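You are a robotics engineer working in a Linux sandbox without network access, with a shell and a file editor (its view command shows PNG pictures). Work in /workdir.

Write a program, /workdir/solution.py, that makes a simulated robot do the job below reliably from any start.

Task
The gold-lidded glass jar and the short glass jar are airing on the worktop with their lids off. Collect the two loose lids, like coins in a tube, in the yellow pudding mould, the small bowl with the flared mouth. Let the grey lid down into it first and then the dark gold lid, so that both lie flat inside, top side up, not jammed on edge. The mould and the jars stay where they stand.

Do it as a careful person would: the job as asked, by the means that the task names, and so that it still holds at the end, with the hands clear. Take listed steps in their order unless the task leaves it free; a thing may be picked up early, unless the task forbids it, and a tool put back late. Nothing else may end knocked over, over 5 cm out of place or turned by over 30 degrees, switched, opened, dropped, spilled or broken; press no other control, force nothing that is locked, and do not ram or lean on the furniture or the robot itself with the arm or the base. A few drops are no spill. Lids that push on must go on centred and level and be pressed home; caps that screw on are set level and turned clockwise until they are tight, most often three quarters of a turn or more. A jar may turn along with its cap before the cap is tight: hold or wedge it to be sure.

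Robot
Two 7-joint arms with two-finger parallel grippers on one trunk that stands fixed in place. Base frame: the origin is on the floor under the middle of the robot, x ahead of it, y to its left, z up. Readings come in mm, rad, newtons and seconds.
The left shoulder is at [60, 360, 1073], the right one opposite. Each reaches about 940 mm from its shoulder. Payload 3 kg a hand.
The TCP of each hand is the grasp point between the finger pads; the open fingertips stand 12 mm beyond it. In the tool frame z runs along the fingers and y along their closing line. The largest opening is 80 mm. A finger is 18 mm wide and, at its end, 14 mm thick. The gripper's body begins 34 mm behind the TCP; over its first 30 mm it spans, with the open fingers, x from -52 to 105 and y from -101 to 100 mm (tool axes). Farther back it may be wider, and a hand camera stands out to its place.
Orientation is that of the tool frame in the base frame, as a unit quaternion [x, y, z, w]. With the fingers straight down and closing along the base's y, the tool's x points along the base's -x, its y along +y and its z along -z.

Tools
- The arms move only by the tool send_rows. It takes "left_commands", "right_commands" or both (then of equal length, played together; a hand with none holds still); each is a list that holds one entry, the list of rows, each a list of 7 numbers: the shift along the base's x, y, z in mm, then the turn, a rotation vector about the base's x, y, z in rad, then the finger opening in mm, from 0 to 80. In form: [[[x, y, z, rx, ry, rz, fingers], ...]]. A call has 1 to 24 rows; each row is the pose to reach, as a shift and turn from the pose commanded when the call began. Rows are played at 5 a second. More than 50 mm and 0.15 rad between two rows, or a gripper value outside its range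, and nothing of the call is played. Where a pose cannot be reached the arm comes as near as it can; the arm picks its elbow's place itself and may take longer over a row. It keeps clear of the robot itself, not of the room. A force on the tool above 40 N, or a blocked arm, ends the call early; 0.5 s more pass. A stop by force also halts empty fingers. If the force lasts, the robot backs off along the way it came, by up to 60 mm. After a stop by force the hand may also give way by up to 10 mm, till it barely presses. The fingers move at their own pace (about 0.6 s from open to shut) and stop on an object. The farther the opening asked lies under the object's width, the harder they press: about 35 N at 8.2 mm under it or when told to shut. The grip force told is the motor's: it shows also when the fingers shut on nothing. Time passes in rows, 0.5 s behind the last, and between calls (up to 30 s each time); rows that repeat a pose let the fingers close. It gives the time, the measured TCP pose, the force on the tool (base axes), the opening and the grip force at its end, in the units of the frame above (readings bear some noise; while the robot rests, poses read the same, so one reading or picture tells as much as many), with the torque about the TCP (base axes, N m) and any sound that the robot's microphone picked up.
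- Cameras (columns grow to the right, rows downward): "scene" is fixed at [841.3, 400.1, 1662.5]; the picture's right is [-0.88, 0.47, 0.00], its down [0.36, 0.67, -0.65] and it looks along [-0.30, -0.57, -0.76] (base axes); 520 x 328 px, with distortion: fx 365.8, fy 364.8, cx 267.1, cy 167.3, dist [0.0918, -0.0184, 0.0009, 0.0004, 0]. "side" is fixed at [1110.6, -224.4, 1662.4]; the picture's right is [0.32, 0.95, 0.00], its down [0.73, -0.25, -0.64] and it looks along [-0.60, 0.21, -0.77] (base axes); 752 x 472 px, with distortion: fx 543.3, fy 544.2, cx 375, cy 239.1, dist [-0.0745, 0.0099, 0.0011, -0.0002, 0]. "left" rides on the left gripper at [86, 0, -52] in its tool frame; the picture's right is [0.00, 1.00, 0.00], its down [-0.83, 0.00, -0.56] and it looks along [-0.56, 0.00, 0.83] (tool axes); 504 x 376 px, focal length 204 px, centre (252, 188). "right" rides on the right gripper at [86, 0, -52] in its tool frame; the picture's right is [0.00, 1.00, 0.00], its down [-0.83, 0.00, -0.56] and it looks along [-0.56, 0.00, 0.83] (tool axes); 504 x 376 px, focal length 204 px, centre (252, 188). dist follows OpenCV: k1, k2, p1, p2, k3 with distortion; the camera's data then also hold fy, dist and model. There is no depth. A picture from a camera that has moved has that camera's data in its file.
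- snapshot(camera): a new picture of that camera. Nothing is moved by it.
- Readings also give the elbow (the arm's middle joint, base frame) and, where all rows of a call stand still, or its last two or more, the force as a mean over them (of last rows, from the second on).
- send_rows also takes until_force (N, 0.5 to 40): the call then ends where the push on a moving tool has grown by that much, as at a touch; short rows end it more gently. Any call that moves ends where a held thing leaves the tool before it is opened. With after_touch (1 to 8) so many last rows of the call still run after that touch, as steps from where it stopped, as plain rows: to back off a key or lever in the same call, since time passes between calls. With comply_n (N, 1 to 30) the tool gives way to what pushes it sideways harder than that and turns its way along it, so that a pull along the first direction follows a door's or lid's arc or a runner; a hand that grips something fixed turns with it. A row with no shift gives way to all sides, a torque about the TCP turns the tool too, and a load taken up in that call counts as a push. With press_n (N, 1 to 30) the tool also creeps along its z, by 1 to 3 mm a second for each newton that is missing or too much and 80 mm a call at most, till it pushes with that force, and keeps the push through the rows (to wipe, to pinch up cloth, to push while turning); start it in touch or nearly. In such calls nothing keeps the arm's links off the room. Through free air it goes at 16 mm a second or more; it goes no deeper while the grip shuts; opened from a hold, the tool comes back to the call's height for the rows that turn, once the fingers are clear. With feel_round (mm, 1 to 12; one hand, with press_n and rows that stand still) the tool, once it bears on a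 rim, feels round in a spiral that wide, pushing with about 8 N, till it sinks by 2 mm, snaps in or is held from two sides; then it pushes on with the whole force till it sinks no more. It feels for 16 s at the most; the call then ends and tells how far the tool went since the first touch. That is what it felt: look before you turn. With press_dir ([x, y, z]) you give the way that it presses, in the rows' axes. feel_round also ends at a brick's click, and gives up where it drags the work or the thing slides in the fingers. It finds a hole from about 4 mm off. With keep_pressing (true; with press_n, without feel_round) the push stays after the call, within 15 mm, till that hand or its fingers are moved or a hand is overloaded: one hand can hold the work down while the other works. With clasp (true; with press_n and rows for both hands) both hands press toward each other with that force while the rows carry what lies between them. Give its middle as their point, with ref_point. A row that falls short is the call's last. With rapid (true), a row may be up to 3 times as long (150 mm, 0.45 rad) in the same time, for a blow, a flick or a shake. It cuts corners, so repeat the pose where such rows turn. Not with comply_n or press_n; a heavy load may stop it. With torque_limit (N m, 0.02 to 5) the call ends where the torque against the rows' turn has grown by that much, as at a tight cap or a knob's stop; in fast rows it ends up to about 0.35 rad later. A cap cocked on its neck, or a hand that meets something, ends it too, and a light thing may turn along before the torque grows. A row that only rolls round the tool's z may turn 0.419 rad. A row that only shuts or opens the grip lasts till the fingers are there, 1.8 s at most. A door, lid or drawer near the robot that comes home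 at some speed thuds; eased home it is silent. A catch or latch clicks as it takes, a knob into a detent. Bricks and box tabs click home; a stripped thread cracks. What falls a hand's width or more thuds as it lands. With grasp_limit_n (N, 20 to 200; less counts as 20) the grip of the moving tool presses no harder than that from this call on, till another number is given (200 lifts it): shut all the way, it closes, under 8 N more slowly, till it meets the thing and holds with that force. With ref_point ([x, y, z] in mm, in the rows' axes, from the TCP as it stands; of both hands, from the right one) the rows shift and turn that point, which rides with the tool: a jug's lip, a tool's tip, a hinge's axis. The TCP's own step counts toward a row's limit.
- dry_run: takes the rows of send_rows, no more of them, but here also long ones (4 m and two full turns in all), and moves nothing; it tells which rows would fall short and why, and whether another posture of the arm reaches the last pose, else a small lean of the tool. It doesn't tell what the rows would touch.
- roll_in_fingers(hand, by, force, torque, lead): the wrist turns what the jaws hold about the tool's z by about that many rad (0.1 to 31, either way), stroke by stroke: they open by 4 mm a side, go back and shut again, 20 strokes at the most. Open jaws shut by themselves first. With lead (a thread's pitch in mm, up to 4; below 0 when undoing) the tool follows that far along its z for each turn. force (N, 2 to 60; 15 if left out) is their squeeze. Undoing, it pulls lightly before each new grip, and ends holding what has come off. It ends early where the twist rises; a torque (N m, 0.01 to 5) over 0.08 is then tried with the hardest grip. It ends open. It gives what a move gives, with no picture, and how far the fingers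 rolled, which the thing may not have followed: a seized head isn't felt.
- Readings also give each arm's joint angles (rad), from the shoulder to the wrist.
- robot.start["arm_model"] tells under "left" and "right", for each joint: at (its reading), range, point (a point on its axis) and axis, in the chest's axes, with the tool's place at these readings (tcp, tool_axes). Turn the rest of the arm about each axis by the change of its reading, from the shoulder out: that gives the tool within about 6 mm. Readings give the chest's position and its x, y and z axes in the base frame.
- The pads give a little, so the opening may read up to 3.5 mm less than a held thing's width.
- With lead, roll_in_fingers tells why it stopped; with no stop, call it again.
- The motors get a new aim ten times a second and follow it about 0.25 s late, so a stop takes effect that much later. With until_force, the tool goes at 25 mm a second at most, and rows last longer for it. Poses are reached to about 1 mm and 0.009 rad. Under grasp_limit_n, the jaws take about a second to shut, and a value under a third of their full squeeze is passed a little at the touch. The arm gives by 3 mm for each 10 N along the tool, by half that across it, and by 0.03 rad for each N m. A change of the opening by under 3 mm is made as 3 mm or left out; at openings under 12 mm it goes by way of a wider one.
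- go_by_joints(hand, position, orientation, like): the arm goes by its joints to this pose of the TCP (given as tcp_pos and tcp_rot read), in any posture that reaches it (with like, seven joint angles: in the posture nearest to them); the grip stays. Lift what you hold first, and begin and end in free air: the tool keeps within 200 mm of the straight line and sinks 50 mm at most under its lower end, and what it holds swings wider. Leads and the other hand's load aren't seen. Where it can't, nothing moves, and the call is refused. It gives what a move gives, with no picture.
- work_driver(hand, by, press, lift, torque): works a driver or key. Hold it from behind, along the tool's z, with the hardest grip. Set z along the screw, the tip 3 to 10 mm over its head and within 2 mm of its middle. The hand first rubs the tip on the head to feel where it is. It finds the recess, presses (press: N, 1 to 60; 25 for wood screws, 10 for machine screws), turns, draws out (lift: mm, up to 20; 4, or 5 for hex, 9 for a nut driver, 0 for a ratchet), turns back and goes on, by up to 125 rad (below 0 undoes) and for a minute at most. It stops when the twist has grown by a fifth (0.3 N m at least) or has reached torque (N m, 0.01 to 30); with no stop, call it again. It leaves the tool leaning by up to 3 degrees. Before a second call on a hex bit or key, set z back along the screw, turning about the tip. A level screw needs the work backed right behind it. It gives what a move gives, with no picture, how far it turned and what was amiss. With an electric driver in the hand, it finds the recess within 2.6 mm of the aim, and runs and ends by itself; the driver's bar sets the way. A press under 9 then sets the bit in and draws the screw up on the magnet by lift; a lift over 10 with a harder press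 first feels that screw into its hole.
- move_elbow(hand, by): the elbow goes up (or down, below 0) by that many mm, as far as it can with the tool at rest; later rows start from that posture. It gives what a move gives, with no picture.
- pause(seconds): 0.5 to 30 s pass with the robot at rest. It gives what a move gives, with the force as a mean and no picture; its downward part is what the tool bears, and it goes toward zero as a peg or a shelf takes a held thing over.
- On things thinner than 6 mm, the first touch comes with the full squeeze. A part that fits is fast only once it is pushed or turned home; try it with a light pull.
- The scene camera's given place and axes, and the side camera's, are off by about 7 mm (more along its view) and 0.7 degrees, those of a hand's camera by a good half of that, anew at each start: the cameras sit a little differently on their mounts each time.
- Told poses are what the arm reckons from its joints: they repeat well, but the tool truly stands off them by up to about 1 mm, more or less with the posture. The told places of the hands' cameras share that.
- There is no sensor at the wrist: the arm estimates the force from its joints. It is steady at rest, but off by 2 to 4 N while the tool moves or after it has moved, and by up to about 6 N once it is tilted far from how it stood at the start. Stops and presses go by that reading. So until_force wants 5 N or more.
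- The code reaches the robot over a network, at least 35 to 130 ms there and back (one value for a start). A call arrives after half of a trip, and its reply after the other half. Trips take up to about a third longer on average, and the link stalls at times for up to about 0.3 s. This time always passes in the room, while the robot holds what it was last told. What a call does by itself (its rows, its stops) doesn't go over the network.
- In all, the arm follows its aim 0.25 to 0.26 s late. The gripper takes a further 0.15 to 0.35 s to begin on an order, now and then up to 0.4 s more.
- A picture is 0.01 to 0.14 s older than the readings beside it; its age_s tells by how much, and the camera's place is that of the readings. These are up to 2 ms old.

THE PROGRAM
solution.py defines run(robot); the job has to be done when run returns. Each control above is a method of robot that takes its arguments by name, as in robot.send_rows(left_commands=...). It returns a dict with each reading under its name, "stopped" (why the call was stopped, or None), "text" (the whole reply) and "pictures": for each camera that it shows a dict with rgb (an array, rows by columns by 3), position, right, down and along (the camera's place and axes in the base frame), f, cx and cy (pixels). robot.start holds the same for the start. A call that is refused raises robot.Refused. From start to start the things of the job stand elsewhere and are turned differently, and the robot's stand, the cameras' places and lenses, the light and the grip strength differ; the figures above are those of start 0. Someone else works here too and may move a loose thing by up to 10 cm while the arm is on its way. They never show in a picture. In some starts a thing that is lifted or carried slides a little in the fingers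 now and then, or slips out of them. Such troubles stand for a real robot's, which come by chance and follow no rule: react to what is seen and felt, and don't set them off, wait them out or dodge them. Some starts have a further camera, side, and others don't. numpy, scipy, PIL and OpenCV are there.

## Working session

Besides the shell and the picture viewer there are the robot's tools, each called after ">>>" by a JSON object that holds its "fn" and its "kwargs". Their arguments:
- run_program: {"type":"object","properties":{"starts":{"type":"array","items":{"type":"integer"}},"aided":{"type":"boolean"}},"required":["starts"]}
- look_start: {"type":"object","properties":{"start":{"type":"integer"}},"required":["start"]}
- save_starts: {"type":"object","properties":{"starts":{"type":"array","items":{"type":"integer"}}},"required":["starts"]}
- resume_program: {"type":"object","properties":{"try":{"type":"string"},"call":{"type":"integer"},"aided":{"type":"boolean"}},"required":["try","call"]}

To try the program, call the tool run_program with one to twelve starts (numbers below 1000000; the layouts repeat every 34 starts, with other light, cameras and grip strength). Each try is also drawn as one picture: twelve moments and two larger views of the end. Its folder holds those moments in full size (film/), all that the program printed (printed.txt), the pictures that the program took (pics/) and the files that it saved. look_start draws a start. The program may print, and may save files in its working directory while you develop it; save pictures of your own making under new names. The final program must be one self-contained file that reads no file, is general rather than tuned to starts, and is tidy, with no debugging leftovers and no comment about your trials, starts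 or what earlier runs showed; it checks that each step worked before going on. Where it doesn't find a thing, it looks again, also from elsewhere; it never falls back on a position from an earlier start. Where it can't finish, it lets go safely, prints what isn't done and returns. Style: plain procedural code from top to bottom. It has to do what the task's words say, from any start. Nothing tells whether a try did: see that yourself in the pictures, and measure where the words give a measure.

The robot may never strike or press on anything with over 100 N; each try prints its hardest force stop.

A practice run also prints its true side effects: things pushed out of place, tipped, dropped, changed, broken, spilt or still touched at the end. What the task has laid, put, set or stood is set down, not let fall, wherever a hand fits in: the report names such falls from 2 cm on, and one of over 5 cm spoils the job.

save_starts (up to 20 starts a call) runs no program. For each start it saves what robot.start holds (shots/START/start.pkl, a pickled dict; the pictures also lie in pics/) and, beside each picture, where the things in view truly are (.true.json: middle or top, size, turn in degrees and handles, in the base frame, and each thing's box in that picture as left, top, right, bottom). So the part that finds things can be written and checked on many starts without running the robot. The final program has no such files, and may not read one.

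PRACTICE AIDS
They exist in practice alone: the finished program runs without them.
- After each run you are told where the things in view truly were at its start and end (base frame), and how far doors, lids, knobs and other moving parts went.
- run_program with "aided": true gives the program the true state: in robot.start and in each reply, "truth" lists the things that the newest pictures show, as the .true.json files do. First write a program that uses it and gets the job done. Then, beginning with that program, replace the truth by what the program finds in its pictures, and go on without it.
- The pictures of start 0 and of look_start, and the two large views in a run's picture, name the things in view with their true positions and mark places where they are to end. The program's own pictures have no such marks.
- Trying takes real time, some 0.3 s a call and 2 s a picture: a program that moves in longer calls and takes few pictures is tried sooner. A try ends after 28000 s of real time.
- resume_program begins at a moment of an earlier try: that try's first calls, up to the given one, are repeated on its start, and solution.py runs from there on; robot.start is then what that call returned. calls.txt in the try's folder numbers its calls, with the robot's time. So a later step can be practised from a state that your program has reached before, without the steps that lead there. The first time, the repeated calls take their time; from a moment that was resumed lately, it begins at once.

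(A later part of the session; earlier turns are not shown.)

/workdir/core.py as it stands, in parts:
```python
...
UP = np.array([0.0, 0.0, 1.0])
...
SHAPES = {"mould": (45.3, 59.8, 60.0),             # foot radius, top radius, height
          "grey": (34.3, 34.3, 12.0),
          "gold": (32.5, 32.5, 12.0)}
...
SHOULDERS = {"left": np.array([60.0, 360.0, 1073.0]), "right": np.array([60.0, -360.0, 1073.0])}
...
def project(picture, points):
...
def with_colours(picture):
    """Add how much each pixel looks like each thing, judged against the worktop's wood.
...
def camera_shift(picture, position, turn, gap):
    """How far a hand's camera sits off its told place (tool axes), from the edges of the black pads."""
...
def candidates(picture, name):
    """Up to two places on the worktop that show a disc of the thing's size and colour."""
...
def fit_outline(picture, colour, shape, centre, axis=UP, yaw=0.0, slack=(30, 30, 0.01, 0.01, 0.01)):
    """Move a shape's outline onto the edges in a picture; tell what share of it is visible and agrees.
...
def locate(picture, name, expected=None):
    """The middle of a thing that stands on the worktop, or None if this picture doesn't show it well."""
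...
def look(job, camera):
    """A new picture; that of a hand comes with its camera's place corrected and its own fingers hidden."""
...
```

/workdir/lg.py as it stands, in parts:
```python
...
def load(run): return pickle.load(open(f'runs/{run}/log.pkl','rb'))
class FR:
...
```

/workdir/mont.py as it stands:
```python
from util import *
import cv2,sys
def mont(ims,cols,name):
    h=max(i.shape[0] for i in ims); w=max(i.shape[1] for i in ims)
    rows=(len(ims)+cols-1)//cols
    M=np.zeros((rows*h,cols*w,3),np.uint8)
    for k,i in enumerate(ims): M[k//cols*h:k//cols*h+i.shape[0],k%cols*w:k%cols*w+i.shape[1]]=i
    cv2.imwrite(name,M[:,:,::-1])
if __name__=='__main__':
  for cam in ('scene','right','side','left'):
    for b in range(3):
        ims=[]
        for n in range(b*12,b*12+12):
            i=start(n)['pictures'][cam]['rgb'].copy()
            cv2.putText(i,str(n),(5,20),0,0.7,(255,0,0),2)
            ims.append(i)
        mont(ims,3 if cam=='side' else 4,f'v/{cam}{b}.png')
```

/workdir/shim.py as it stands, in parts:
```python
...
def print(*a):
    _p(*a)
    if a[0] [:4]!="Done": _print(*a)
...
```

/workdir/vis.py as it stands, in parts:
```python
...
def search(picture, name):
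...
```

View /workdir/runs/019_start1253/film.png

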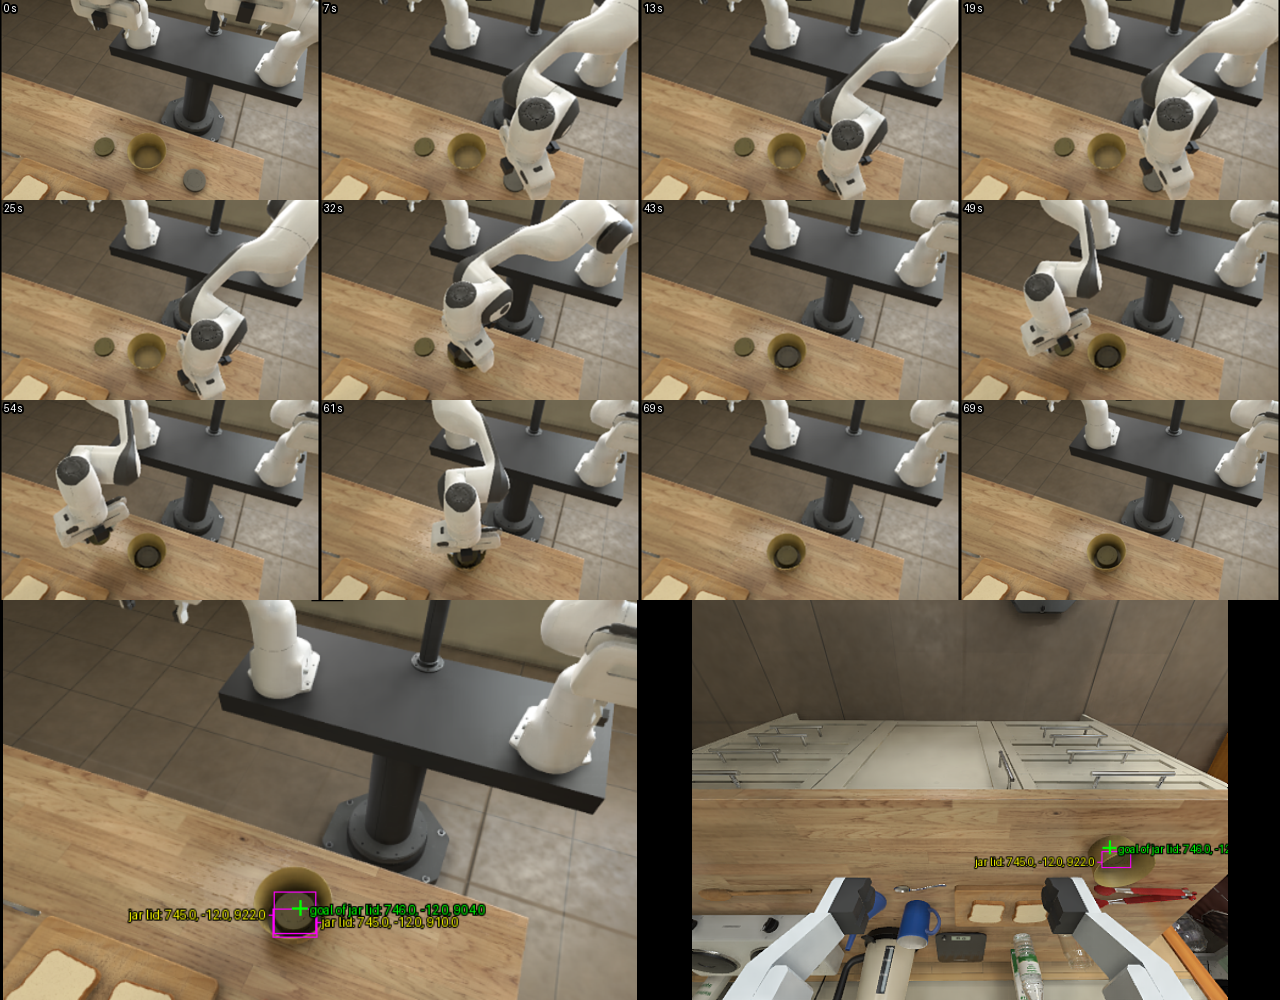

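```bash
cd /workdir && ls runs/017_start1227/pics | grep png | tr '\n' ' '; echo; cat runs/017_start1227/pics/004_left.json | tr -d ' \n' | cut -c1-500; echo; python - <<'E'
import glob,json
for r in sorted(glob.glob('runs/01[789]_start12*'))[:3]:
    print(r,[(f[-13:-5],round(json.load(open(f)).get('position',[0,0,0])[2])) for f in sorted(glob.glob(r+'/pics/*t.json'))])
E
```

```text
000_left.png 000_right.png 000_scene.png 000_side.png 001_left.png 004_left.png 005_left.png 008_left.png 016_left.png 024_left.png 026_left.png 027_left.png 031_right.png 039_right.png 047_right.png 
{"position":[660.6,-2.1,1109.6],"right":[0.5145,0.8575,-0.001],"down":[0.6354,-0.3804,0.672],"along":[0.5759,-0.3464,-0.7405],"f":203.7,"cx":252.0,"cy":188.0,"age_s":0.045}

runs/017_start1227 [('000_left', 1311), ('00_right', 1276), ('001_left', 1311), ('004_left', 1110), ('005_left', 1110), ('008_left', 1042), ('016_left', 1042), ('024_left', 1110), ('026_left', 1109), ('027_left', 1109), ('31_right', 1047), ('39_right', 1047), ('47_right', 1109)]
runs/017_start1228 [('000_left', 1240), ('00_right', 1257), ('001_left', 1240), ('004_left', 1110), ('006_left', 1110), ('12_right', 1044), ('20_right', 1042), ('28_right', 1110), ('30_right', 1109), ('31_right', 1109), ('34_right', 1053), ('43_right', 1054), ('50_right', 1109)]
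runs/017_start1229 [('000_left', 1246), ('00_right', 1326), ('001_left', 1246), ('004_left', 1109), ('005_left', 1109), ('008_left', 1047), ('016_left', 1046), ('024_left', 1109), ('026_left', 1109), ('027_left', 1109), ('31_right', 1046), ('40_right', 1046), ('48_right', 1109)]
```

```bash
cd /workdir && cat > t15.py <<'E'
import glob,json,re,numpy as np,cv2
from core import *
runs=sorted(glob.glob('runs/01[789]_start12*'))
def pic(f):
    d=json.load(open(f[:-4]+'.json')); p={k:(np.array(v) if isinstance(v,list) else v) for k,v in d.items()}
    p['rgb']=np.ascontiguousarray(cv2.imread(f)[...,::-1]); return p
tiles=[]
for r in runs:
    fs=sorted(f for f in glob.glob(r+'/pics/*.png') if re.search('(left|right).png',f) and '/000_' not in f)
    high=[p for p in map(pic,fs) if abs(p['position'][2]-1110)<6]
    # the views over the mould: the one just before the gold lid is sought, and the last
    seen=[(p,locate(with_colours(p),'mould')) for p in high]
    ms=[m for p,m in seen if m is not None]
    if len(ms)<len(seen): print(r,'mould not located in',[i for i,(p,m) in enumerate(seen) if m is None],'of',len(seen),'without the hints the program has')
    if not ms: ms=[np.array([*(high[-1]['position'][:2]+high[-1]['along'][:2]*60),930])]
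    m=np.median(ms,0)
    for k,p in (('1st',high[-2]),('end',high[-1])):
        c=project(p,(m-8*UP)[None])[0]; z=1.0; h=70
        t=cv2.warpAffine(p['rgb'],np.array([[z,0,h-z*c[0]],[0,z,h-z*c[1]]]),(2*h,2*h),flags=cv2.INTER_CUBIC)
        cv2.putText(t,r[-4:]+' '+k,(2,11),0,0.4,(255,255,255),1); tiles.append(t)
while len(tiles)%10: tiles.append(tiles[0]*0)
cv2.imwrite('v/t15.png',np.vstack([np.hstack(tiles[i:i+10]) for i in range(0,len(tiles),10)])[...,::-1])
print(len(runs))
E
python t15.py
```

```text
runs/017_start1229 mould not located in [3] of 6 without the hints the program has
runs/017_start1237 mould not located in [5] of 6 without the hints the program has
runs/018_start1239 mould not located in [0] of 6 without the hints the program has
runs/018_start1240 mould not located in [0, 1, 2, 3, 4] of 6 without the hints the program has
runs/019_start1252 mould not located in [0, 1, 2, 3, 4] of 6 without the hints the program has
runs/019_start1257 mould not located in [1, 2, 3, 4, 5] of 6 without the hints the program has
runs/019_start1259 mould not located in [0, 1, 2, 3, 4] of 6 without the hints the program has
34
```

View /workdir/v/t15.png

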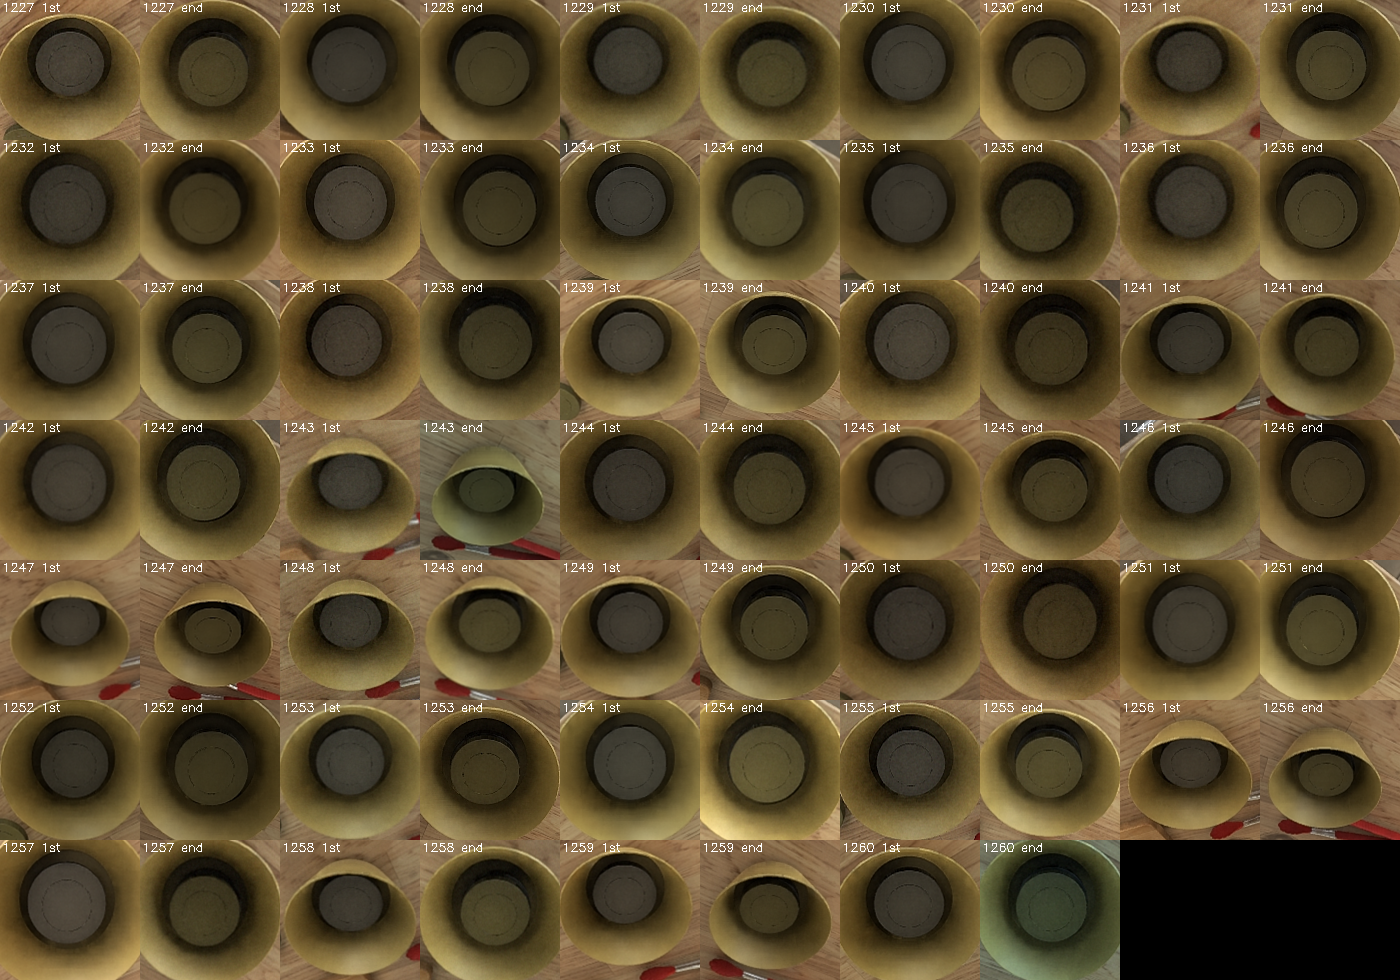

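```bash
cd /workdir && cat > t16.py <<'E'
import glob,json,re,numpy as np,cv2
import core
from core import *
from lg import FR
def pic(f):
    d=json.load(open(f[:-4]+'.json')); p={k:(np.array(v) if isinstance(v,list) else v) for k,v in d.items()}
    p['rgb']=np.ascontiguousarray(cv2.imread(f)[...,::-1]); return p
C=np.array([[0,1,0],[-0.83,0,-0.56],[-0.56,0,0.83]]).T
def pose(p):
    turn=Rotation.from_matrix(np.c_[p['right'],p['down'],p['along']]@np.linalg.inv(C))
    return p['position']-turn.apply([86,0,-52]),turn
n=bad=0
for r in sorted(glob.glob('runs/01[789]_start12*')):
    sh={h:camera_shift(p,*pose(p),80) for h in SHOULDERS for p in [pic(f'{r}/pics/000_{h}.png')]}
    for f in sorted(glob.glob(r+'/pics/*t.png')):
        p=pic(f); h='left' if 'left' in f else 'right'
        if '/000_' in f or abs(p['position'][2]-1110)>6: continue
        pos,turn=pose(p)
        job={'robot':FR({'pic':p}),'read':{h+'_tcp_pos':pos,h+'_tcp_rot':turn.as_quat(),h+'_finger_gap':80},'shift':sh}
        q=look(job,h); n+=1
        if locate(q,'mould') is None:
            bad+=1; cs=candidates(q,'mould')
            print(f,[(c.round().tolist(),{k:round(float(v),2) for k,v in fit_outline(q,'mould',SHAPES['mould'],c).items() if k in('visible','agreeing')}) for c in cs])
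print(n,bad)
E
python t16.py
```

```text
211 0
```

```bash
cd /workdir && cmp solution.py runs/019_start1260/solution.py && cmp solution.py runs/017_start1227/solution.py && echo "identical to the tried file"; grep -n -i "truth\|open(\|pickle\|debug\|trial\|import " solution.py; grep -n "print(" solution.py; python - <<'E'
import ast
t=ast.parse(open('solution.py').read())
defs={n.name for n in t.body if isinstance(n,ast.FunctionDef)}|{x.id for n in t.body if isinstance(n,ast.Assign) for x in n.targets}
used={n.id for n in ast.walk(t) if isinstance(n,ast.Name) and isinstance(n.ctx,ast.Load)}
print('unused:',defs-used-{'run'})
E
for r in runs/01[789]_start12*; do echo -n "$(basename $r | cut -c10-):$(wc -l < $r/calls.txt) "; done; echo
```

```text
identical to the tried file
9:import cv2
10:import numpy as np
11:from scipy.ndimage import map_coordinates
12:from scipy.spatial.transform import Rotation
13:from scipy.special import expit
667:                print(f"The {name} lid lies flat in the mould, but it fell in and was not let down.")
686:            print(f"Not done: {trouble}. Still to be laid in the mould: {' and '.join(waiting)}.")
690:        print("Done: the gold lid lies flat on the grey lid in the mould.")
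unused: set()
1227:40 1228:42 1229:40 1230:62 1231:40 1232:40 1233:40 1234:40 1235:41 1236:40 1237:40 1238:40 1239:41 1240:40 1241:40 1242:40 1243:45 1244:44 1245:40 1246:40 1247:40 1248:40 1249:43 1250:40 1251:40 1252:40 1253:50 1254:40 1255:42 1256:41 1257:40 1258:46 1259:40 1260:40 
```

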